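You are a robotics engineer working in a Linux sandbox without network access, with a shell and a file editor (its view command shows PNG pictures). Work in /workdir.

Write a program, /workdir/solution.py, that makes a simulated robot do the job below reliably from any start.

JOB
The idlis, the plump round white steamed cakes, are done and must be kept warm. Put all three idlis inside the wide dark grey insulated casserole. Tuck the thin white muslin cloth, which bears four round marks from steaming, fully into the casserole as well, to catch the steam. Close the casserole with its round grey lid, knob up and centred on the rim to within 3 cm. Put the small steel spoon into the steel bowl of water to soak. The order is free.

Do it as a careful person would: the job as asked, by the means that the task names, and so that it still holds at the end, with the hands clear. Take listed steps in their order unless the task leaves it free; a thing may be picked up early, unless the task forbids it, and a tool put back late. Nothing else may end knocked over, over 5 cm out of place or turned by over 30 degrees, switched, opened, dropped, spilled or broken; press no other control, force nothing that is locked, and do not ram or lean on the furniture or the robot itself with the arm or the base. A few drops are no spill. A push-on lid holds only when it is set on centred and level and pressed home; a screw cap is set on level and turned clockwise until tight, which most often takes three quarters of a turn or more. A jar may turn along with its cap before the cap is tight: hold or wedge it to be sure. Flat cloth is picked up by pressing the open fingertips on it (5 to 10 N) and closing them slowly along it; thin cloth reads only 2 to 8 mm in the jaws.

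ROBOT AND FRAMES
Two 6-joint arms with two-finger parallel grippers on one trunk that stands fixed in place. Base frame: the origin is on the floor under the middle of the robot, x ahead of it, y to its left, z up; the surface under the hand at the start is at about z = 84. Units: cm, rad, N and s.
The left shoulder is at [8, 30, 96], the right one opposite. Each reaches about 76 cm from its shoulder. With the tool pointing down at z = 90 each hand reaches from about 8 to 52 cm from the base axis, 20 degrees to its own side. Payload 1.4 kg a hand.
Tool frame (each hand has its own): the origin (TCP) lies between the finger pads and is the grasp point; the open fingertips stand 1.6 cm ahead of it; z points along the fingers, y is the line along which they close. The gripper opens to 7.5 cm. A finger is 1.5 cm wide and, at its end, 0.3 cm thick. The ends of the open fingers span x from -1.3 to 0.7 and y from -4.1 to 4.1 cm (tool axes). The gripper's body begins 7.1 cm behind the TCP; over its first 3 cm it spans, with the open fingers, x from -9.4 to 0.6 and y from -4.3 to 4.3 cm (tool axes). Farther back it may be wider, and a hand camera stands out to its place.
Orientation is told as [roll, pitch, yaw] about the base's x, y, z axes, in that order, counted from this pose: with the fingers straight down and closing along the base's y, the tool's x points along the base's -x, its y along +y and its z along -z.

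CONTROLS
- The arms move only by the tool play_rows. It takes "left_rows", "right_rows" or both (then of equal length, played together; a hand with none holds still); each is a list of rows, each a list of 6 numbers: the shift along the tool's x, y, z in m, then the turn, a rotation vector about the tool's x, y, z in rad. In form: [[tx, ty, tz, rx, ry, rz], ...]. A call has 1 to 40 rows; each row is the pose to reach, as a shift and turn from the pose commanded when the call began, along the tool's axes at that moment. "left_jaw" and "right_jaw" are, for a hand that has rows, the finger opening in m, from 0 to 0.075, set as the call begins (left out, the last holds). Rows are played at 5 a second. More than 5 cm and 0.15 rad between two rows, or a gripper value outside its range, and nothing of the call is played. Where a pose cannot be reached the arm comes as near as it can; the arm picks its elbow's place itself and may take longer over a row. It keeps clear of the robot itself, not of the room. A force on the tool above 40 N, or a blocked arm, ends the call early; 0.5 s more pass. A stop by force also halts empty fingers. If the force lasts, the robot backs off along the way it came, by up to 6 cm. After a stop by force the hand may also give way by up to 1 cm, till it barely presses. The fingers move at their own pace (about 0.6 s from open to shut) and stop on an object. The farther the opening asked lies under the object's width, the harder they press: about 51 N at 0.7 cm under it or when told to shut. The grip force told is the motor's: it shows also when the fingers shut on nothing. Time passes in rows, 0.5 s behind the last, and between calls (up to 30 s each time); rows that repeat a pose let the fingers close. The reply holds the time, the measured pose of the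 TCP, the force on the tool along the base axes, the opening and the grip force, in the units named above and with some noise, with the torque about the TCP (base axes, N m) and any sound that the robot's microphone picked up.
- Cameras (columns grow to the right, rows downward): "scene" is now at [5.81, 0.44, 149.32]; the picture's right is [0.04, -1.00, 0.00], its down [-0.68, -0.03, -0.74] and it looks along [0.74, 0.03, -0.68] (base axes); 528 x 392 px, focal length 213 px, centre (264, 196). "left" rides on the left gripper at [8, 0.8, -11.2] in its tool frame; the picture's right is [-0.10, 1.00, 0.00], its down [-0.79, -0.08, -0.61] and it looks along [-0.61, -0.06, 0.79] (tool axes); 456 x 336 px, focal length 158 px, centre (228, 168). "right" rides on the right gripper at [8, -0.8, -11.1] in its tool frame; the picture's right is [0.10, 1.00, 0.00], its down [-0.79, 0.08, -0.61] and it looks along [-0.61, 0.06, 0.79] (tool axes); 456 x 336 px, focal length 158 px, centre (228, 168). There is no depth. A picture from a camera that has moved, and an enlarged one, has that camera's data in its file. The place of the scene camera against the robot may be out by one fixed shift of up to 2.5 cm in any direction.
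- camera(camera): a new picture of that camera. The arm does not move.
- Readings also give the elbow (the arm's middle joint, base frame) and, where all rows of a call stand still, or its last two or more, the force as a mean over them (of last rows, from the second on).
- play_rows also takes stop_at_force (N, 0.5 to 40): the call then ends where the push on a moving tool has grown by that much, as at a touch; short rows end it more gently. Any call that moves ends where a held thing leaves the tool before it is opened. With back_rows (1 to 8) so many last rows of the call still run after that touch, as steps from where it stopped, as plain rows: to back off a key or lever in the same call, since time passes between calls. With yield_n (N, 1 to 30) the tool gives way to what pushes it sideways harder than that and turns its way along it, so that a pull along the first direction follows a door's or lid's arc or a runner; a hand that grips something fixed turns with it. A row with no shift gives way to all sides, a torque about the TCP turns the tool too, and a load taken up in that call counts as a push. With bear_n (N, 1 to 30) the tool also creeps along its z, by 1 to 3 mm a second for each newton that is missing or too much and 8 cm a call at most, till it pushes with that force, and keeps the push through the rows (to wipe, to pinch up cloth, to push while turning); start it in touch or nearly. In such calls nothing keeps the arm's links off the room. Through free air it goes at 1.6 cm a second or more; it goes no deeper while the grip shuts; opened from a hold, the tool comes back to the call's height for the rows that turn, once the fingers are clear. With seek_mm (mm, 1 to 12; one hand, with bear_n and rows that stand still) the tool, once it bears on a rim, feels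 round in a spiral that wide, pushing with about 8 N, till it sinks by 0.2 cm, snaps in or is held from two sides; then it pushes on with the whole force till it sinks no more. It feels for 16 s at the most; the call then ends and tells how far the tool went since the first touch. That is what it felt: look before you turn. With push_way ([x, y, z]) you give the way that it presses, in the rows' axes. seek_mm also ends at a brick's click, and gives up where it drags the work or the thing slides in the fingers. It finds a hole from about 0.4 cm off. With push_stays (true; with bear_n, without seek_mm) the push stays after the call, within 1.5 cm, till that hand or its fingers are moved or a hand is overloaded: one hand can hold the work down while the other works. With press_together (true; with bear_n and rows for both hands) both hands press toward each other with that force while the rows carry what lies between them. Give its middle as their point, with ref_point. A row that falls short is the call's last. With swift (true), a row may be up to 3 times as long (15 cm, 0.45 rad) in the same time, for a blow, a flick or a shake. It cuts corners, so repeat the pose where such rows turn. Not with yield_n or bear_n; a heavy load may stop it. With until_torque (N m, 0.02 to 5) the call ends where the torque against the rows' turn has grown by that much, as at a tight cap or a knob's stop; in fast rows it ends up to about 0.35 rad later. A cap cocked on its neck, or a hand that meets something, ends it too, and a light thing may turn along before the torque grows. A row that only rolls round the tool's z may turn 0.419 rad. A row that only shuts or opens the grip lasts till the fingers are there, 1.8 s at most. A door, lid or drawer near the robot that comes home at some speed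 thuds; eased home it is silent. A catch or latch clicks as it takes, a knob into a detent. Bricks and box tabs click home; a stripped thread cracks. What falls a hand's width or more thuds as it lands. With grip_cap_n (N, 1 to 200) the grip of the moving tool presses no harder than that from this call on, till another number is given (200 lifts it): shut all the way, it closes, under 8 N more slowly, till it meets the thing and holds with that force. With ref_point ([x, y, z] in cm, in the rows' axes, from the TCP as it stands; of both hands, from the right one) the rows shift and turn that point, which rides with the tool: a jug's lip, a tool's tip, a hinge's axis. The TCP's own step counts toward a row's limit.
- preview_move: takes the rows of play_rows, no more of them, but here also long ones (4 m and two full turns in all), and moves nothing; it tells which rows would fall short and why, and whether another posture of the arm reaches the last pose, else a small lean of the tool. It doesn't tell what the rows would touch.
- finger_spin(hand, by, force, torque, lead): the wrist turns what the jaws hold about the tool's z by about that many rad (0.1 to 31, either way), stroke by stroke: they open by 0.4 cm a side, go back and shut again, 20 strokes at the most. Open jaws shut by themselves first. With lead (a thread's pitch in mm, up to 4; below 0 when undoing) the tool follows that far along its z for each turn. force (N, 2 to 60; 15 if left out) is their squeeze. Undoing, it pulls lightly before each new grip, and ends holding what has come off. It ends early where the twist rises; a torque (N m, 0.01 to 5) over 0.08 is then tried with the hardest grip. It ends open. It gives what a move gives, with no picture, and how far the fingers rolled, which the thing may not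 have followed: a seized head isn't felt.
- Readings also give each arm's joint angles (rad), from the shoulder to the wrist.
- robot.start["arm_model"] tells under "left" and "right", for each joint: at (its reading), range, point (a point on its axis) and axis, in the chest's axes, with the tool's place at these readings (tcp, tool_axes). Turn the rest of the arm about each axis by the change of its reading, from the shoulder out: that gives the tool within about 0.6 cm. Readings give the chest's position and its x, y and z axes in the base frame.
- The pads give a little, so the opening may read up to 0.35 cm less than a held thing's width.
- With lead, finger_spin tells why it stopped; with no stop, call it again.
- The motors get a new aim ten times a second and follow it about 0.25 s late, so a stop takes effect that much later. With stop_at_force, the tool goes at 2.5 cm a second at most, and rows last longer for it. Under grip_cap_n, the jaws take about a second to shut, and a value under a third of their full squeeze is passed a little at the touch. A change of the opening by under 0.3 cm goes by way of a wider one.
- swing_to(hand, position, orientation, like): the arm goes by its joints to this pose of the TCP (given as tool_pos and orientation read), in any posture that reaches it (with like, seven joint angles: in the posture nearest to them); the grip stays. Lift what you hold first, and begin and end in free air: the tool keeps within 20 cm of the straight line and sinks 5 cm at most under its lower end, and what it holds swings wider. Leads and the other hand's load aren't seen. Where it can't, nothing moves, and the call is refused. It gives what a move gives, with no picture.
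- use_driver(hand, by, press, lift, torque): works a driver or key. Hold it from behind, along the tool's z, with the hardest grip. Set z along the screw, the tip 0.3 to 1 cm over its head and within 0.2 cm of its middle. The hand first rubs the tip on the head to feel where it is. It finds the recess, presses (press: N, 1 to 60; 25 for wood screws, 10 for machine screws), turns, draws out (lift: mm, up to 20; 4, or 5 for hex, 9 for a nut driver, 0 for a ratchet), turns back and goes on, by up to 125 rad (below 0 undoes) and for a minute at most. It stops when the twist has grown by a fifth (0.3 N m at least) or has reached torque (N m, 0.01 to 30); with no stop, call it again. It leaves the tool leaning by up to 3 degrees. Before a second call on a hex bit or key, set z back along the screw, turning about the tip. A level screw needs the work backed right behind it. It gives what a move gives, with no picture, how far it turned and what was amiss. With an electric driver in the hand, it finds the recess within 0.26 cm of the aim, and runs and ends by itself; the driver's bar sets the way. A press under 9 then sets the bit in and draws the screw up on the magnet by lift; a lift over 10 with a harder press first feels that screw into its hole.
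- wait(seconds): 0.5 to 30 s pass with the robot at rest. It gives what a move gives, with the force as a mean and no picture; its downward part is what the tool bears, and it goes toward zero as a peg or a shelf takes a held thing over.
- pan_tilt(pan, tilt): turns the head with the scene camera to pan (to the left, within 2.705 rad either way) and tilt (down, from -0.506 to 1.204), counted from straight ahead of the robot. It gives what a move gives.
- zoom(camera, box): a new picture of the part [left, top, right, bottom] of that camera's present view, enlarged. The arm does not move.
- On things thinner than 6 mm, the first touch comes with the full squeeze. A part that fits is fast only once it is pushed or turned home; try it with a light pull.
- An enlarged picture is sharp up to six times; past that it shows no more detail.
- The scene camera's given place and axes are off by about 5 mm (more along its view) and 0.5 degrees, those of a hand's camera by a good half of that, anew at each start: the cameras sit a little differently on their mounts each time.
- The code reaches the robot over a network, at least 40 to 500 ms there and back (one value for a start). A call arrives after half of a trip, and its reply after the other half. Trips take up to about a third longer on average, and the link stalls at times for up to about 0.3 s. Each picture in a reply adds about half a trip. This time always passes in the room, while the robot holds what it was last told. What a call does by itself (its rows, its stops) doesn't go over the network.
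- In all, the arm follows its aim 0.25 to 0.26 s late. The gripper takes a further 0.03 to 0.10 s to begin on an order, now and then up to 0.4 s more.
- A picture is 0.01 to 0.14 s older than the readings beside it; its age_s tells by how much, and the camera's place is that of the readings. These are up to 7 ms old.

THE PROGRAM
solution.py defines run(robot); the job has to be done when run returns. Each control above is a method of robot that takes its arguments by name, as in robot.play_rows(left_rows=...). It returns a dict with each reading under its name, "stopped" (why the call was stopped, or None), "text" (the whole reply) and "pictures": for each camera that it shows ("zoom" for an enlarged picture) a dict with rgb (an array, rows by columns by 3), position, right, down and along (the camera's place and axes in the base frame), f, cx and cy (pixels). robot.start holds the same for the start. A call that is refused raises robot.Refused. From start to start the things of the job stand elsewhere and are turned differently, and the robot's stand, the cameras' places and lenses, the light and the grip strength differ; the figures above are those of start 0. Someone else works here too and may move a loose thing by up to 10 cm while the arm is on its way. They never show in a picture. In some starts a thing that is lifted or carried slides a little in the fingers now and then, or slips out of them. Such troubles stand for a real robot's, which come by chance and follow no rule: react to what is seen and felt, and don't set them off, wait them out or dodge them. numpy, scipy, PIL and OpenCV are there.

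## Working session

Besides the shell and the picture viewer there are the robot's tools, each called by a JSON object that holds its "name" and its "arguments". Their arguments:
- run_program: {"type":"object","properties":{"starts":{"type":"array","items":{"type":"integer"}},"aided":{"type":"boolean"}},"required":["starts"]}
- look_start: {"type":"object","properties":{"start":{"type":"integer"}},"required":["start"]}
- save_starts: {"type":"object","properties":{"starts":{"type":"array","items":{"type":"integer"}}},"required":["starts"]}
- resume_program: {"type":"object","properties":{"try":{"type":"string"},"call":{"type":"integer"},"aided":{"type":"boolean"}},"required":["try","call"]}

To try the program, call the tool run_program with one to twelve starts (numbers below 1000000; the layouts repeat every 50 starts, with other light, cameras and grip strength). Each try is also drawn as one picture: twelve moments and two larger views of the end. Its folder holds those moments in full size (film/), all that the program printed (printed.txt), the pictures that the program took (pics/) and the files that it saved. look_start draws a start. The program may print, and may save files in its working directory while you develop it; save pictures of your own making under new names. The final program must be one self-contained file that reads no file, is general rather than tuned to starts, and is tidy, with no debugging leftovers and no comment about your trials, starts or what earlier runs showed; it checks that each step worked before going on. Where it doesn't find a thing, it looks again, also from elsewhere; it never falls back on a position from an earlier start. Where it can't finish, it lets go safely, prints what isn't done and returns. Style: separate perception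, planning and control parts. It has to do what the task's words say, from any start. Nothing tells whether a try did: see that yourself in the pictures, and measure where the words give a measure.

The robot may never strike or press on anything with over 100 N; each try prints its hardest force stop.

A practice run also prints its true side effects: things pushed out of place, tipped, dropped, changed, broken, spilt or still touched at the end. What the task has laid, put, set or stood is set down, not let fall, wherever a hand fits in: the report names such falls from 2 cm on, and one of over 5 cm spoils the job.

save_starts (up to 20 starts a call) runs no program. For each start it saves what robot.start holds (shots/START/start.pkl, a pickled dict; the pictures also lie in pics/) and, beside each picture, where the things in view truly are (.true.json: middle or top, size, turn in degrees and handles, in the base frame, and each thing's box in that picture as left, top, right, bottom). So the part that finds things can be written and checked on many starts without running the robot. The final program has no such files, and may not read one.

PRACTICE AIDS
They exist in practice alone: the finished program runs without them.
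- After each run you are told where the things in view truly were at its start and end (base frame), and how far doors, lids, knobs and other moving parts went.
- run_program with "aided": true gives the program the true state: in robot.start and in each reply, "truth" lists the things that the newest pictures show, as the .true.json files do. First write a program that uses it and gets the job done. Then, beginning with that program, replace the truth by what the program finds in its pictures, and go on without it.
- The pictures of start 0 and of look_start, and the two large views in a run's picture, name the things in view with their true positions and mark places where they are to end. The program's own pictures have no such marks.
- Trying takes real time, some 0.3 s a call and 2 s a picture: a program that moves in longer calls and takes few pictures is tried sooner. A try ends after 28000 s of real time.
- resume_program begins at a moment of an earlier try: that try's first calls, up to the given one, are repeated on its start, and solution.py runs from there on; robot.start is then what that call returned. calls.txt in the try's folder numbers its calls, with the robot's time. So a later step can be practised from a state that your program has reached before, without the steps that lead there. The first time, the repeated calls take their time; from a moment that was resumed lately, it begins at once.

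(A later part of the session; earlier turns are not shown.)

{"name": "run_program", "arguments": {"starts": [0], "aided": true}}

```text
start 0: the program ran to its end; ended at 795 s after 340 calls; force stops 0; side effects: none; picture: runs/014_start0/film.png
truly, at the start (base frame, cm): idli middle [40.0, -0.2, 85.3]; casserole top [48.0, -22.0, 85.2], turned -90.0 degrees; idli middle [52.0, 0.1, 85.3]; idli middle [45.8, 11.1, 85.3]; casserole lid middle [48.0, -52.0, 86.9], turned -90.0 degrees; spoon middle [46.5, 25.1, 84.9], turned -30.0 degrees; water bowl top [69.2, 26.4, 84.4], turned -38.0 degrees; insulated casserole middle [48.0, -22.0, 89.5], turned -90.0 degrees; top drawer middle [56.2, 32.5, 71.5], slid to 0.0 (shut 0.0, open 46.5); water bowl middle [69.2, 26.4, 87.2], turned -38.0 degrees; second drawer middle [56.2, 32.5, 57.2], slid to 0.0 (shut 0.0, open 46.5); small idli plate middle [79.6, -12.1, 86.2], turned -90.0 degrees; left steelware cupboard door middle [36.8, -22.6, 44.8], turned to 0.0 degrees (shut 0.0, open 108.0)
truly, at the end (base frame, cm): idli middle [50.6, -28.3, 86.6]; casserole top [48.0, -22.1, 85.2], turned -90.0 degrees; idli middle [52.2, -1.0, 85.2]; muslin cloth middle [47.9, -77.7, 84.3]; casserole lid middle [48.0, -52.0, 86.9], turned -90.0 degrees; casserole rim top [48.0, -22.1, 94.3], turned -90.0 degrees; spoon middle [68.7, 22.6, 88.8], turned 82.0 degrees; water bowl top [69.2, 26.4, 84.4], turned -38.0 degrees
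truly, parts that move: top drawer slides from 0 (shut) to 465 (open) mm: 0 at the start, 0 to 0 on the way, 0 at the end; second drawer slides from 0 (shut) to 465 (open) mm: 0 at the start, 0 to 0 on the way, 0 at the end; left steelware cupboard door turns from 0 (shut) to 108 (open) degrees: 0 at the start, 0 to 0 on the way, 0 at the end; third drawer slides from 0 (shut) to 465 (open) mm: 0 at the start, 0 to 0 on the way, 0 at the end
Trouble: the hand finds no way to set an idli down in the casserole.
Trouble: the hand finds no way to set an idli down in the casserole.
Trouble: the hand finds no way to set an idli down in the casserole.
Trouble: the hand finds no way to set an idli down in the casserole.
Trouble: the hand finds no way to set an idli down in the casserole.
Trouble: the hand finds no way to set an idli down in the casserole.
Trouble: the hand finds no way to set an idli down in the casserole.
Trouble: a thing is not where it was seen.
Trouble: a thing is not where it was seen.
Trouble: a thing is not where it was seen.
Trouble: a thing is not where it was seen.
Trouble: a thing is not where it was seen.
Trouble: a thing is not where it was seen.
Trouble: a thing is not where it was seen.
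Trouble: a thing is not where it was seen.
```

```bash
cd /workdir/dev; wc -l p*.py dbg.py; cat build.sh show.sh; cat p1_common.py p2_perception.py
```

```text
   68 p1_common.py
  597 p2_perception.py
  470 p3_planning.py
  174 p4_control.py
  350 p5_task.py
    4 p6_main.py
   37 dbg.py
 1700 total
#!/bin/bash
cd /workdir/dev; cat p1_common.py p2_perception.py p3_planning.py p4_control.py p5_task.py ${1:-p6_main.py} dbg.py > ../solution.py; python3 -m py_compile ../solution.py
#!/bin/bash
# show.sh RUN [from-pattern]
sed 's/#[0-9]* /\n&/g' /workdir/runs/$1/debug.txt | sed -n "/${2:-scene}/,\$p" | grep -v '^$' | grep -vE '^(idli \[|#[0-9]* (pic)? *$)' | sed 's/^\(#[0-9]*\) *\(pic\)\? */\1 /; s/  */ /g; s/\[ /[/g; s/ \]/]/g; s/array//g' | cut -c1-${W:-170}
"""Keep the idlis warm: idlis and muslin into the casserole, lid on, spoon into the water.

The head camera maps the mottled counter top. Matching each hand picture against that map
gives the true pose of the hand, which the motor readings only roughly tell. Lengths are in
cm, angles in rad, forces in N, all in the base frame unless said otherwise.
"""
import copy
from dataclasses import dataclass

import cv2
import numpy as np
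from scipy import ndimage
from scipy.optimize import least_squares
from scipy.signal import fftconvolve
from scipy.spatial import ConvexHull
from scipy.spatial.transform import Rotation

COUNTER_Z = 84.0

CASSEROLE_RADIUS, CASSEROLE_INNER, CASSEROLE_LIP = 14.35, 12.2, 13.93
CASSEROLE_FLOOR_Z, CASSEROLE_SEAT_Z, CASSEROLE_TOP_Z = 85.2, 94.3, 95.0
LID_RADIUS, LID_EDGE_HEIGHT, LID_HEIGHT, KNOB_RADIUS = 13.55, 1.05, 5.9, 2.42
BOWL_RADIUS, BOWL_FLOOR_RADIUS, BOWL_FLOOR_Z, BOWL_TOP_Z = 8.1, 5.6, 84.4, 90.5
IDLI_RADIUS, IDLI_HALF_HEIGHT = 3.7, 1.3
SPOON_LENGTH, SPOON_HEIGHT = 18.9, 1.0

IDLI_COUNT = 3

JAW_OPEN = 7.5
SIGHT_SPAN = 30.0
TOOL_DOWN = np.diag([-1.0, 1.0, -1.0])
UP = np.array([0.0, 0.0, 1.0])


class Trouble(Exception):
    """A step did not work out; the message says how."""


def rotation(vector):
    return Rotation.from_rotvec(vector).as_matrix()


def rotvec(matrix):
    return Rotation.from_matrix(matrix).as_rotvec()


def turn_z(angle):
    return rotation(np.multiply.outer(angle, UP))


def unit(v):
    v = np.asarray(v, float)
    return v / (np.linalg.norm(v, axis=-1, keepdims=True) + 1e-12)


def direction(angle):
    return np.stack([np.cos(angle), np.sin(angle)], -1)


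def at_height(xy, z):
    xy = np.asarray(xy, float)[..., :2]
    return np.concatenate([xy, np.broadcast_to(z, xy.shape[:-1])[..., None]], -1)


def apart(a, b):
    """Horizontal distance."""
    return np.linalg.norm(np.asarray(a)[..., :2] - np.asarray(b)[..., :2], axis=-1)


# --------------------------------------------------------------------------- perception

class View:
    """A picture with its pinhole camera."""

    def __init__(self, picture):
        self.rgb = np.ascontiguousarray(picture["rgb"], np.uint8)
        self.position = np.array(picture["position"], float)
        axes = np.array([picture["right"], picture["down"], picture["along"]], float).T
        self.axes = Rotation.from_matrix(axes).as_matrix()
        self.f = float(picture["f"])
        self.centre = np.array([picture["cx"], picture["cy"]], float) - 0.5
        self.clear = np.ones(self.rgb.shape[:2], np.uint8)

    def placed(self, position, axes):
        other = copy.copy(self)
        other.position, other.axes = position, axes
        return other

    def nudged(self, change):
        return self.placed(self.position + change[:3], rotation(change[3:]) @ self.axes)

    def depth(self, points):
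        return (np.asarray(points, float) - self.position) @ self.axes[:, 2]

    def project(self, points):
        local = (np.asarray(points, float) - self.position) @ self.axes
        return self.f * local[..., :2] / np.maximum(local[..., 2:], 0.05) + self.centre

    def rays(self, pixels):
        flat = (np.asarray(pixels, float) - self.centre) / self.f
        return np.concatenate([flat, np.ones_like(flat[..., :1])], -1) @ self.axes.T

    def on_plane(self, pixels, z):
        rays = self.rays(pixels)
        return self.position + rays * ((z - self.position[2]) / np.minimum(rays[..., 2:], -1e-3))

    def seen_on(self, points, z):
        """Where the lines of sight through these points meet the plane at height z."""
        rays = np.asarray(points, float) - self.position
        return self.position + rays * ((z - self.position[2]) / np.minimum(rays[..., 2:], -1e-3))

    def sample(self, points):
        """Colours at a two-dimensional array of points, and which of them are in clear view."""
        uv = self.project(points).astype(np.float32)
        colours = cv2.remap(self.rgb, uv[..., 0], uv[..., 1], cv2.INTER_LINEAR, borderMode=cv2.BORDER_REPLICATE)
        seen = cv2.remap(self.clear, uv[..., 0], uv[..., 1], cv2.INTER_NEAREST) > 0
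        return colours.astype(np.float32), seen & (self.depth(points) > 1.0)

    def hide(self, points):
        """Marks the outline of these points as blocked."""
        hull = cv2.convexHull(np.clip(self.project(points), -3000, 3000).astype(np.int32))
        cv2.fillConvexPoly(self.clear, hull, 0)

    def without(self, things):
        """A copy in which the things, given as point sets, are blocked."""
        other = copy.copy(self)
        other.clear = self.clear.copy()
        for points in things:
            if (self.depth(points) > 1.0).sum() > 2:
                other.hide(points[self.depth(points) > 1.0])
        return other


class Overhead:
    """A view resampled onto a horizontal plane; rows run along x and columns along y."""

    def __init__(self, view, low, high, z, cell, coarsest=0.6):
        self.origin, self.z, self.cell = np.array(low[:2], float), z, cell
        self.shape = tuple(np.round((np.array(high[:2]) - self.origin) / cell).astype(int))
        self.points = at_height(self.xy(np.stack(np.indices(self.shape), -1)), z)
        self.rgb, self.seen = view.sample(self.points)
        depth = np.maximum(view.depth(self.points), 0.1)
        self.grain = np.sqrt(depth ** 3 / max(view.position[2] - z, 0.1)) / view.f
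        self.seen &= self.grain < coarsest
        self.light = np.log(self.rgb.mean(-1) + 8.0)

    @classmethod
    def around(cls, view, centre, half, z, cell):
        return cls(view, np.array(centre[:2]) - half, np.array(centre[:2]) + half, z, cell)

    def xy(self, index):
        return self.origin + self.cell * np.asarray(index)

    def smooth(self, image, sigma, mask=None):
        weight = (self.seen if mask is None else mask).astype(np.float32)
        sigma = sigma / self.cell
        total = cv2.GaussianBlur(weight, (0, 0), sigma)
        return cv2.GaussianBlur(image.astype(np.float32) * weight, (0, 0), sigma) / (total + 1e-5)

    def green(self, sigma=0.3):
        log = np.log(self.rgb + 6.0)
        return self.smooth(log @ np.float32([-0.6, 1.0, -0.4]), sigma)

    def mottle(self, mask):
        """The fine pattern of the surface with light and contrast evened out."""
        detail = self.smooth(self.light, 0.2, mask) - self.smooth(self.light, 0.9, mask)
        return (mask * detail / np.sqrt(self.smooth(detail ** 2, 1.2, mask) + 1e-4)).astype(np.float32)

    def edges(self):
        """Edge field: the phase is twice the gradient's angle and the size saturates at 1."""
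        field = 0
        for channel in (self.smooth(self.light, 0.15), 4.0 * self.green()):
            gx, gy = np.gradient(channel, self.cell)
            field = field + (gx + 1j * gy) ** 2
        field = self.smooth(field.real, 0.15) + 1j * self.smooth(field.imag, 0.15)
        return field / (np.abs(field) + 0.08) * ndimage.binary_erosion(self.seen, iterations=2)

    def stencil(self, offsets, weights):
        """A kernel holding the weights at the given offsets from its middle."""
        half = int(np.abs(offsets).max() / self.cell) + 2
        kernel = np.zeros((2 * half + 1,) * 2, np.result_type(weights, float))
        index = np.round(offsets / self.cell).astype(int) + half
        np.add.at(kernel, (index[:, 0], index[:, 1]), weights)
        return kernel

    def correlate(self, image, offsets, weights):
        return fftconvolve(image, self.stencil(offsets, weights)[::-1, ::-1], mode="same").real

    def ring_match(self, radius):
        """For each cell, how well a circle about it follows edges."""
        angles = np.linspace(0, 2 * np.pi, 720, endpoint=False)
        offsets = radius * direction(angles)
        share = self.correlate(self.seen.astype(float), offsets, np.full(720, 1 / 720))
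        return self.correlate(self.edges(), offsets, np.exp(-2j * angles) / 720) / np.maximum(share, 0.6)

    def peaks(self, score, spacing, count):
        best = (score == ndimage.maximum_filter(score, int(2 * spacing / self.cell) + 1)) & (score > 0)
        index = np.argwhere(best)
        return [(self.xy(i), score[tuple(i)]) for i in index[np.argsort(-score[best])[:count]]]


class CounterMap:
    """The counter's mottled pattern seen from above, against which cameras are located."""

    LOW, HIGH, CELL = np.array([26.0, -118.0]), np.array([104.0, 70.0]), 0.2
    PATCH = 13

    def __init__(self):
        self.forget()

    def forget(self):
        shape = tuple(np.round((self.HIGH - self.LOW) / self.CELL).astype(int))
        self.pattern = np.zeros(shape, np.float32)
        self.grain = np.full(shape, np.inf)

    def add(self, view, things=None):
        """Takes in a head picture. Things are point sets that hide the counter; without them colour decides."""
        top = Overhead(view, self.LOW, self.HIGH, COUNTER_Z, self.CELL)
        green = top.green(0.5)
        typical = np.median(green[top.seen])
        covered = (green < typical - (0.035 if things is None else 0.13)).astype(np.uint8)
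        for points in things or []:
            index = (view.seen_on(points, COUNTER_Z)[:, 1::-1] - self.LOW[::-1]) / self.CELL
            cv2.fillConvexPoly(covered, cv2.convexHull(index.astype(np.int32)), 1)
        bare = top.seen & ~ndimage.binary_dilation(covered, iterations=3)
        better = bare & (top.grain < self.grain)
        self.pattern[better], self.grain[better] = top.mottle(bare)[better], top.grain[better]

    def matches(self, view, search):
        """Pixels of the view and the counter points that they show."""
        top = Overhead(view, self.LOW, self.HIGH, COUNTER_Z, self.CELL, coarsest=0.45)
        h, s = self.PATCH, int(search / self.CELL)
        glaring = top.smooth(top.light, 0.3) > np.log(215.0)
        pattern = top.mottle(top.seen & ~glaring)
        usable = ndimage.uniform_filter(np.float32(top.seen & ~glaring), 2 * h + 1) > 0.8
        usable &= ndimage.uniform_filter(np.float32(np.isfinite(self.grain)), 2 * h + 1) > 0.7
        spots = np.argwhere(usable[::7, ::7]) * 7
        spots = spots[np.argsort(top.grain[tuple(spots.T)] * np.random.default_rng(0).uniform(0.4, 1, len(spots)))]
        known = np.pad(self.pattern, h + s)
        pattern = np.pad(pattern, h)
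        seen, true = [], []
        for i, j in spots[:260]:
            fit = cv2.matchTemplate(known[i:i + 2 * (h + s) + 1, j:j + 2 * (h + s) + 1],
                                    pattern[i:i + 2 * h + 1, j:j + 2 * h + 1], cv2.TM_CCOEFF_NORMED)
            a, b = np.unravel_index(fit.argmax(), fit.shape)
            if fit[a, b] > 0.45 and 0 < a < 2 * s and 0 < b < 2 * s:
                seen.append(top.xy([i, j]))
                true.append(top.xy([i + a - s + vertex(fit[a - 1:a + 2, b]), j + b - s + vertex(fit[a, b - 1:b + 2])]))
        seen, true = np.reshape(seen, (-1, 2)), np.reshape(true, (-1, 2))
        return view.project(at_height(seen, COUNTER_Z)), true

    def locate(self, view, shift=1.5, turn=0.06):
        """The view with its camera where the pattern says it is, or None. Shift and turn are the expected errors."""
        spread = np.repeat([shift, turn], 3)
        change = np.zeros(6)
        for search in (5.0, 1.6, 0.8):
            pixels, true = self.matches(view.nudged(change), search)
            if len(true) < 12:
                return None

            def miss(c):
                return view.nudged(c).on_plane(pixels, COUNTER_Z)[:, :2] - true

            if search > 2:
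                change = consensus(miss, spread)
            for scale in (3.0, 1.0):
                change = least_squares(lambda c: np.r_[miss(c).ravel() / 0.1, 2 * c / spread], change,
                                       loss="cauchy", f_scale=scale, x_scale=spread, max_nfev=12).x
        agreed = np.linalg.norm(miss(change), axis=1) < 0.2
        self.debug = (agreed.sum(), len(agreed))
        if agreed.sum() < 20 or agreed.mean() < 0.4 or np.abs(change / spread).max() > 3.5:
            return None
        return view.nudged(change)


def vertex(three):
    """Offset of the top of the parabola through three samples."""
    return 0.5 * (three[0] - three[2]) / min(three[0] - 2 * three[1] + three[2], -1e-6)


def consensus(miss, spread, trials=600):
    """The small camera change on which most matches agree, from random triples of them."""
    base = miss(np.zeros(6))
    slope = np.stack([(miss(step) - base) / 0.05 for step in np.diag(0.05 * spread)], -1)
    picks = np.random.default_rng(0).integers(len(base), size=(trials, 3))
    rows, right = slope[picks].reshape(trials, 6, 6), -base[picks].reshape(trials, 6, 1)
    transposed = rows.transpose(0, 2, 1)
    guesses = np.linalg.solve(transposed @ rows + 0.03 * np.eye(6), transposed @ right)[..., 0]
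    left = np.linalg.norm(base + np.einsum("nik,tk->tni", slope, guesses), axis=-1)
    return guesses[np.exp(-(left / 0.4) ** 2).sum(1).argmax()] * spread


def radial_profiles(view, centre, z, radii, count=120):
    """Log brightness along rays from a centre, one ray to a row, and which rays are in clear view."""
    angles = np.linspace(0, 2 * np.pi, count, endpoint=False)
    points = np.asarray(centre)[:2] + direction(angles)[:, None] * radii[None, :, None]
    colours, seen = view.sample(at_height(points, z))
    return angles, colours, seen.all(1)


def fit_circle(view, centre, z, radius, band, feature):
    """Centre, radius and support of the circle along which feature(colours, step) peaks."""
    size = radius
    for width in (band, band / 2):
        radii = np.arange(size - width, size + width, 0.04)
        angles, colours, seen = radial_profiles(view, centre, z, radii)
        if seen.sum() < 30:
            return np.asarray(centre)[:2], radius, 0.0
        rim = (centre[:2] + direction(angles) * radii[feature(colours).argmax(1), None])[seen]
        fit = least_squares(lambda c: np.r_[apart(rim, c) - c[2], (c[2] - radius) * 0.3], np.r_[centre[:2], size],
                            loss="cauchy", f_scale=0.08).x
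        centre, size = fit[:2], fit[2]
    return centre, size, np.mean(np.abs(apart(rim, centre) - size) < 0.15)


def darkening(colours):
    return -ndimage.gaussian_filter1d(colours.mean(-1), 2.0, axis=1, order=1, mode="nearest")


def greening(colours):
    green = np.log(colours + 6) @ np.float32([-0.6, 1.0, -0.4])
    change = ndimage.gaussian_filter1d(green, 3.0, axis=1, order=1, mode="nearest")
< truncated lines 337-393 >
...  rim = ndimage.maximum_filter(outline.ring_match(LID_RADIUS), 7)
    found = []
    for centre, score in ring_candidates(view, near, span, z, KNOB_RADIUS, 12):
        index = np.round((centre - outline.origin) / outline.cell).astype(int)
        found.append((score + rim[tuple(index)], score, centre))
    for total, score, centre in sorted(found, key=lambda f: -f[0])[:2]:
        centre, radius, support = fit_circle(view, centre, z, KNOB_RADIUS, 0.6, darkening)
        DEBUG.append(('knob', round(score, 2), round(total - score, 2), np.round(radius, 2), round(support, 2)))
        if score > 0.5 and total - score > 0.2 and support > 0.5:
            return centre
    return None


@dataclass
class Idli:
    centre: np.ndarray
    outline: np.ndarray


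def trace_idli(view, centre, z):
    """The outline of a white round thing on the dark counter, or None."""
    radii = np.arange(1.6, 6.0, 0.04)
    for _ in range(2):
        angles, colours, _ = radial_profiles(view, centre, z, radii, 72)
        points = at_height(centre + direction(angles)[:, None] * radii[None, :, None], z)
        seen = view.sample(points)[1]
        drop = darkening(colours) * ndimage.binary_erosion(seen, np.ones((1, 7)), border_value=1)
        reach = ndimage.median_filter(radii[drop.argmax(1)], 5, mode="wrap")
        index = (drop * (np.abs(radii - reach[:, None]) < 0.3)).argmax(1)
        rays = np.arange(72)
        inside = colours[rays, np.maximum(index - 14, 0)].mean(-1)
        outside = colours[rays, np.minimum(index + 14, len(radii) - 1)].mean(-1)
        good = (outside < 0.75 * inside) & seen[rays, np.minimum(index + 5, len(radii) - 1)]
        if good.mean() < 0.7:
            return None
        outline = points[rays, index, :2][good]
        centre = least_squares(lambda c: apart(outline, c) - c[2], np.r_[centre, IDLI_RADIUS]).x[:2]
    sizes = apart(outline, centre)
    body = disc_level(view, centre, z, 0.0, 2.4).mean(-1)
    ground = disc_level(view, centre, z, 4.9, 5.6).mean(-1)
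    DEBUG.append(('idli', centre.round(0), sizes.mean().round(2), sizes.std().round(2), (np.percentile(body, 5) / np.median(body)).round(2), (np.median(ground) / np.median(body)).round(2)))
    if (2.8 < sizes.mean() < 4.5 and sizes.std() < 0.8 and np.percentile(body, 5) > 0.7 * np.median(body)
            and np.median(ground) < 0.62 * np.median(body)):
        return Idli(centre, outline)
    return None


def find_idlis(view, near, span, rest_z=COUNTER_Z):
    z = rest_z + IDLI_HALF_HEIGHT
    top = Overhead.around(view, near, span + 7, z, 0.25)
    blob = (top.smooth(top.light, 1.6) - top.smooth(top.light, 4.0)) * top.seen * (apart(top.points, near) < span)
    idlis = []
    for centre, score in top.peaks(blob, 2.5, 14):
        idli = trace_idli(view, centre, z) if score > 0.12 else None
        if idli is not None and all(apart(idli.centre, other.centre) > 4 for other in idlis):
            idlis.append(idli)
    return idlis


@dataclass
class Spoon:
    centre: np.ndarray
    heading: float


SPOON_STATIONS = np.array([-9.45, -9.0, -7.5, -4.0, 0.0, 2.8, 3.4, 4.2, 5.2, 6.2, 7.4, 8.6, 9.2, 9.45])
SPOON_HALF_WIDTHS = np.array([0.1, 0.55, 0.68, 0.55, 0.4, 0.35, 0.75, 1.5, 1.88, 1.95, 1.75, 1.2, 0.6, 0.1])
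SPOON_HEIGHTS = np.array([0.35, 0.35, 0.35, 0.8, 1.45, 1.7, 1.55, 1.5, 1.42, 1.35, 1.25, 1.1, 1.05, 1.0])


def find_spoon(view, near, span):
    """The spoon's middle and the heading from its handle to its head."""
    along = np.linspace(-9.4, 9.4, 150)
    half = np.interp(along, SPOON_STATIONS, SPOON_HALF_WIDTHS)
    heights = np.tile(COUNTER_Z + np.interp(along, SPOON_STATIONS, SPOON_HEIGHTS), 6)
    side = along + 1j * half
    normal = 1j * np.gradient(side) / np.abs(np.gradient(side))
    border, normals = np.r_[side, side.conj()], np.r_[normal, normal.conj()]
    model = np.r_[border, along + 0.5j * half, along - 0.5j * half, border + 0.7 * normals]

    def best(top, headings, centre, limit):
        edges, green = top.edges(), top.green(0.2)
        found = []
        for heading in headings:
            spin = np.exp(1j * heading)
            points = at_height(centre[:2] + np.c_[(model * spin).real, (model * spin).imag], heights)
            flat = view.seen_on(points, top.z)[:, :2] - centre[:2]
            shape = top.correlate(edges, flat[:300], (normals * spin).conj() ** 2 / 300)
            colour = top.correlate(green, flat[300:], np.repeat([-1, 1], 300) / 300)
            score = (shape + np.clip(6 * colour, -0.25, 0.25)) * (apart(top.points, centre) < limit)
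            index = np.unravel_index(score.argmax(), top.shape)
            found.append((score[index], heading, top.xy(index)))
        return max(found, key=lambda f: f[0])

    z = COUNTER_Z + SPOON_HEIGHT
    _, heading, centre = best(Overhead.around(view, near, span + 10, z, 0.25), np.radians(np.arange(0, 360, 4)),
                              np.asarray(near), span)
    fine = Overhead.around(view, centre, 13, z, 0.1)
    score, heading, centre = best(fine, heading + np.radians(np.r_[-4:4.1, 177:183.1]), centre, 2.5)
    DEBUG.append(('spoon', round(score, 2)))
    return Spoon(centre, heading) if score > 0.65 else None


FINGERTIPS = np.array([[0.55, -3.98, 1.6], [0.55, 3.98, 1.6]])


def fingertip_pixels(view, expected):
    """The pixels of the two dark fingertips, which point up in the picture, or None."""
    light = cv2.GaussianBlur(np.log(view.rgb.mean(-1) + 8), (0, 0), 1.0)
    size = view.f / 158.0
    tips = []
    for (u, v), outward in zip(expected, (-1, 1)):
        left, top = int(u - 16 * size), int(v - 14 * size)
        window = light[top:int(v + 30 * size), left:int(u + 16 * size)]
        seed = (int(26 * size + v - top), int(u - left + outward * 7 * size))
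        dark, ground = window[seed], np.median(window[:int(10 * size)])
        labels, _ = ndimage.label(window < np.log((np.exp(dark) + np.exp(ground)) / 2))
        rows, columns = np.nonzero(labels == labels[seed])
        if ground < dark + 0.35 or rows.min() == 0:
            return None
        end = rows < rows.min() + 1.5 * size
        tips.append([left + columns[end].mean(), top + rows.min() - 0.5])
    return np.array(tips)


def mount_shift(view):
    """How far the hand camera sits from its told place; the view is in tool axes with the jaws open."""
    pixels = fingertip_pixels(view, view.project(FINGERTIPS))
    if pixels is None:
        return None
    fit = least_squares(lambda d: (view.placed(view.position + d, view.axes).project(FINGERTIPS) - pixels).ravel(),
                        np.zeros(3))
    return fit.x if np.linalg.norm(fit.x) < 1.0 and np.abs(fit.fun).max() < view.f / 120 else None


def measure_casserole(view, centre):
    """The measure functions give a ring's view, height, true radius and measured radius."""
    return view, CASSEROLE_TOP_Z, CASSEROLE_LIP, fit_lip(view, centre)[1]


def measure_bowl(view, centre):
    return view, BOWL_TOP_Z, BOWL_RADIUS, fit_circle(view, centre, BOWL_TOP_Z, BOWL_RADIUS, 0.5, darkening)[1]


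def measure_lid(view, centre):
    z = COUNTER_Z + LID_EDGE_HEIGHT
    return view, z, LID_RADIUS, fit_circle(view, centre, z, LID_RADIUS, 0.8, greening)[1]


def height_error(rings):
    """How much too high the head camera is told to be, from (view, z, true radius, measured radius) of rings."""
    errors = [(view.position[2] - z) * (1 - true / measured) for view, z, true, measured in rings]
    return float(np.clip(np.average(errors, weights=[ring[2] for ring in rings]), -3.0, 3.0))


def cylinder(centre, radius, low, high):
    """Points on the two rims of an upright cylinder."""
    ring = np.asarray(centre)[:2] + radius * direction(np.linspace(0, 2 * np.pi, 24, endpoint=False))
    return np.r_[at_height(ring, low), at_height(ring, high)]


def pale_patches(view, near, span):
    """The large pale patches on the counter, each as the points covering it and how much it looks like muslin."""
    top = Overhead.around(view, near, span + 14, COUNTER_Z + 0.3, 0.25)
    if top.seen.sum() < 500:
        return []
    light = top.smooth(top.light, 0.2)
    log = np.log(top.rgb + 6.0)
    blue = top.smooth(log[..., 2] - log[..., 0], 0.4)
    dark = top.seen & (light < np.percentile(light[top.seen], 40))
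    pale = top.seen & (light > np.median(light[dark]) + 0.75) & (blue > np.median(blue[dark]) - 0.15)
    labels, count = ndimage.label(ndimage.binary_opening(ndimage.binary_fill_holes(pale), iterations=2))
    patches = []
    for label in range(1, count + 1):
        patch = labels == label
        points = top.points[patch][:, :2]
        if len(points) * top.cell ** 2 < 70.0 or apart(points.mean(0), near) > span:
            continue
        border = ndimage.binary_dilation(patch, iterations=5) & ~ndimage.binary_dilation(patch, iterations=2) & top.seen
        step = np.median(light[patch]) - np.median(light[border]) if border.any() else 0.0
        rough = np.mean(np.abs(light - top.smooth(light, 0.8, patch))[patch])
        DEBUG.append(('pale', points.mean(0).round(1), len(points) * top.cell ** 2, round(step, 2), 'rough %.3f' % rough, (np.percentile(blue[patch], [25, 75]) - np.median(blue[dark])).round(2)))
        if step > 0.55:
            patches.append((points, np.percentile(blue[patch], 75) - 2 * rough))
    return patches


def hand_outline(opening):
    """Point sets in tool axes whose outlines cover the hand in its own camera's picture."""
    half = opening / 2
    finger = np.array([[0.8, -0.1, 1.8], [0.8, 0.5, 1.8], [-1.2, -0.1, 1.8], [0.8, -0.1, -7.0], [0.8, 2.7, -4.0],
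                       [0.8, 2.7, -7.0], [-9.8, -0.1, -3.9], [-9.8, 2.7, -3.9]]) + [0, half, 0]
    body = np.array([[x, y, z] for x in (-9.8, 0.9) for y in (-6.4, 6.4) for z in (-4.6, -16.0)])
    return finger, finger * [1, -1, 1], body


def place_of(thing):
    return np.atleast_2d(getattr(thing, "centre", thing)).mean(0)


def search(finder, sights):
    """The first find in a list of (view, middle of its area), measured again in the view that faces it best."""
    for view, middle in sights:
        found = finder(view, middle, SIGHT_SPAN)
        if found is not None:
            best = min(sights, key=lambda sight: apart(sight[1], place_of(found)))[0]
            better = None if best is view else finder(best, place_of(found), 3.0)
            return found if better is None else better
    return None


class Scene:
    """Where the things of the job were last seen."""

    def __init__(self):
        self.casserole = self.bowl = self.lid = self.spoon = self.cloth = None
        self.lid_foot = COUNTER_Z
        self.idlis, self.stowed, self.clutter = [], [], None

    def solids(self):
        """Point sets around the casserole, the lid and the bowl."""
        shapes = [(self.casserole, CASSEROLE_RADIUS + 0.3, COUNTER_Z, CASSEROLE_TOP_Z),
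                  (self.bowl, BOWL_RADIUS + 0.3, COUNTER_Z, BOWL_TOP_Z),
                  (self.lid, LID_RADIUS + 0.2, self.lid_foot, self.lid_foot + 1.4),
                  (self.lid, KNOB_RADIUS + 0.5, self.lid_foot, self.lid_foot + LID_HEIGHT)]
        return [cylinder(*shape) for shape in shapes if shape[0] is not None]

    def things(self):
        """Point sets around everything that is known to cover the counter."""
        things = self.solids() + [cylinder(idli.centre, IDLI_RADIUS + 0.6, COUNTER_Z, COUNTER_Z + 2) for idli in self.idlis]
        return things + [at_height(patch, COUNTER_Z + 0.3) for patch in [self.cloth] + self.clutter if patch is not None]

    def update(self, sights):
        """Finds everything anew in sights that run from the left of the counter to its right."""
        self.casserole = search(find_casserole, sights[::-1])
        self.bowl = search(find_bowl, sights)
        self.find_lid(sights[::-1])
        sights = [(view.without(self.solids()), middle) for view, middle in sights]
        self.idlis = []
        seen = [(apart(idli.centre, middle), idli) for view, middle in sights for idli in find_idlis(view, middle, SIGHT_SPAN)]
        for _, idli in sorted(seen, key=lambda pair: pair[0]):
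            if all(apart(idli.centre, other.centre) > 4 for other in self.idlis):
                self.idlis.append(idli)
        idlis = [cylinder(idli.centre, IDLI_RADIUS + 0.6, COUNTER_Z, COUNTER_Z + 2) for idli in self.idlis]
        self.find_cloth([(view.without(idlis), middle) for view, middle in sights])
        self.spoon = search(find_spoon, [(view.without(self.things()), middle) for view, middle in sights[:2]])
        DEBUG.append(('scene', 'cas', self.casserole, 'lid', self.lid, self.lid_foot, 'bowl', self.bowl, 'sp', self.spoon and (self.spoon.centre, round(np.degrees(self.spoon.heading))), 'idli', np.round([i.centre for i in self.idlis], 1).tolist(), 'cloth', None if self.cloth is None else self.cloth.mean(0)))

    def find_lid(self, sights):
        if self.casserole is not None:
            view = min(sights, key=lambda sight: apart(sight[1], self.casserole))[0]
            self.lid, self.lid_foot = find_knob(view, self.casserole, 8.0, CASSEROLE_SEAT_Z), CASSEROLE_SEAT_Z
            if self.lid is not None:
                return
        self.lid, self.lid_foot = search(find_knob, sights), COUNTER_Z

    def find_cloth(self, sights):
        """The cloth is the likeliest pale patch; the others at the first look are the kitchen's steelware."""
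        patches = [patch for view, middle in sights for patch in pale_patches(view, middle, SIGHT_SPAN)]
        patches = [patch for patch in patches if all(apart(place_of(patch[0]), place_of(c)) > 8 for c in self.clutter or [])]
        self.cloth = None
        if patches:
            likeliest = place_of(max(patches, key=lambda patch: patch[1])[0])
            self.cloth = max((points for points, _ in patches if apart(place_of(points), likeliest) < 10), key=len)
        if self.clutter is None:
            self.clutter = [points for points, _ in patches if apart(place_of(points), likeliest) >= 10]

    def spot_idli(self, view, idli):
        """The spot methods update a thing from a close picture and tell how far it has moved, or None if unseen."""
        others = [other for other in self.idlis if other is not idli]
        seen = [found for found in find_idlis(view.without(self.solids()), idli.centre, 13.0)
                if all(apart(found.centre, other.centre) > 3.5 for other in others)]
        if not seen:
            return None
        found = min(seen, key=lambda f: apart(f.centre, idli.centre))
        moved = apart(found.centre, idli.centre)
        idli.centre, idli.outline = found.centre, found.outline
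        return moved

    def spot(self, name, found):
        if found is None:
            DEBUG.append(('unseen', name))
            return None
        moved = apart(place_of(found), place_of(getattr(self, name)))
        DEBUG.append(('spot', name, place_of(found), 'moved', moved))
        setattr(self, name, found)
        return moved
```

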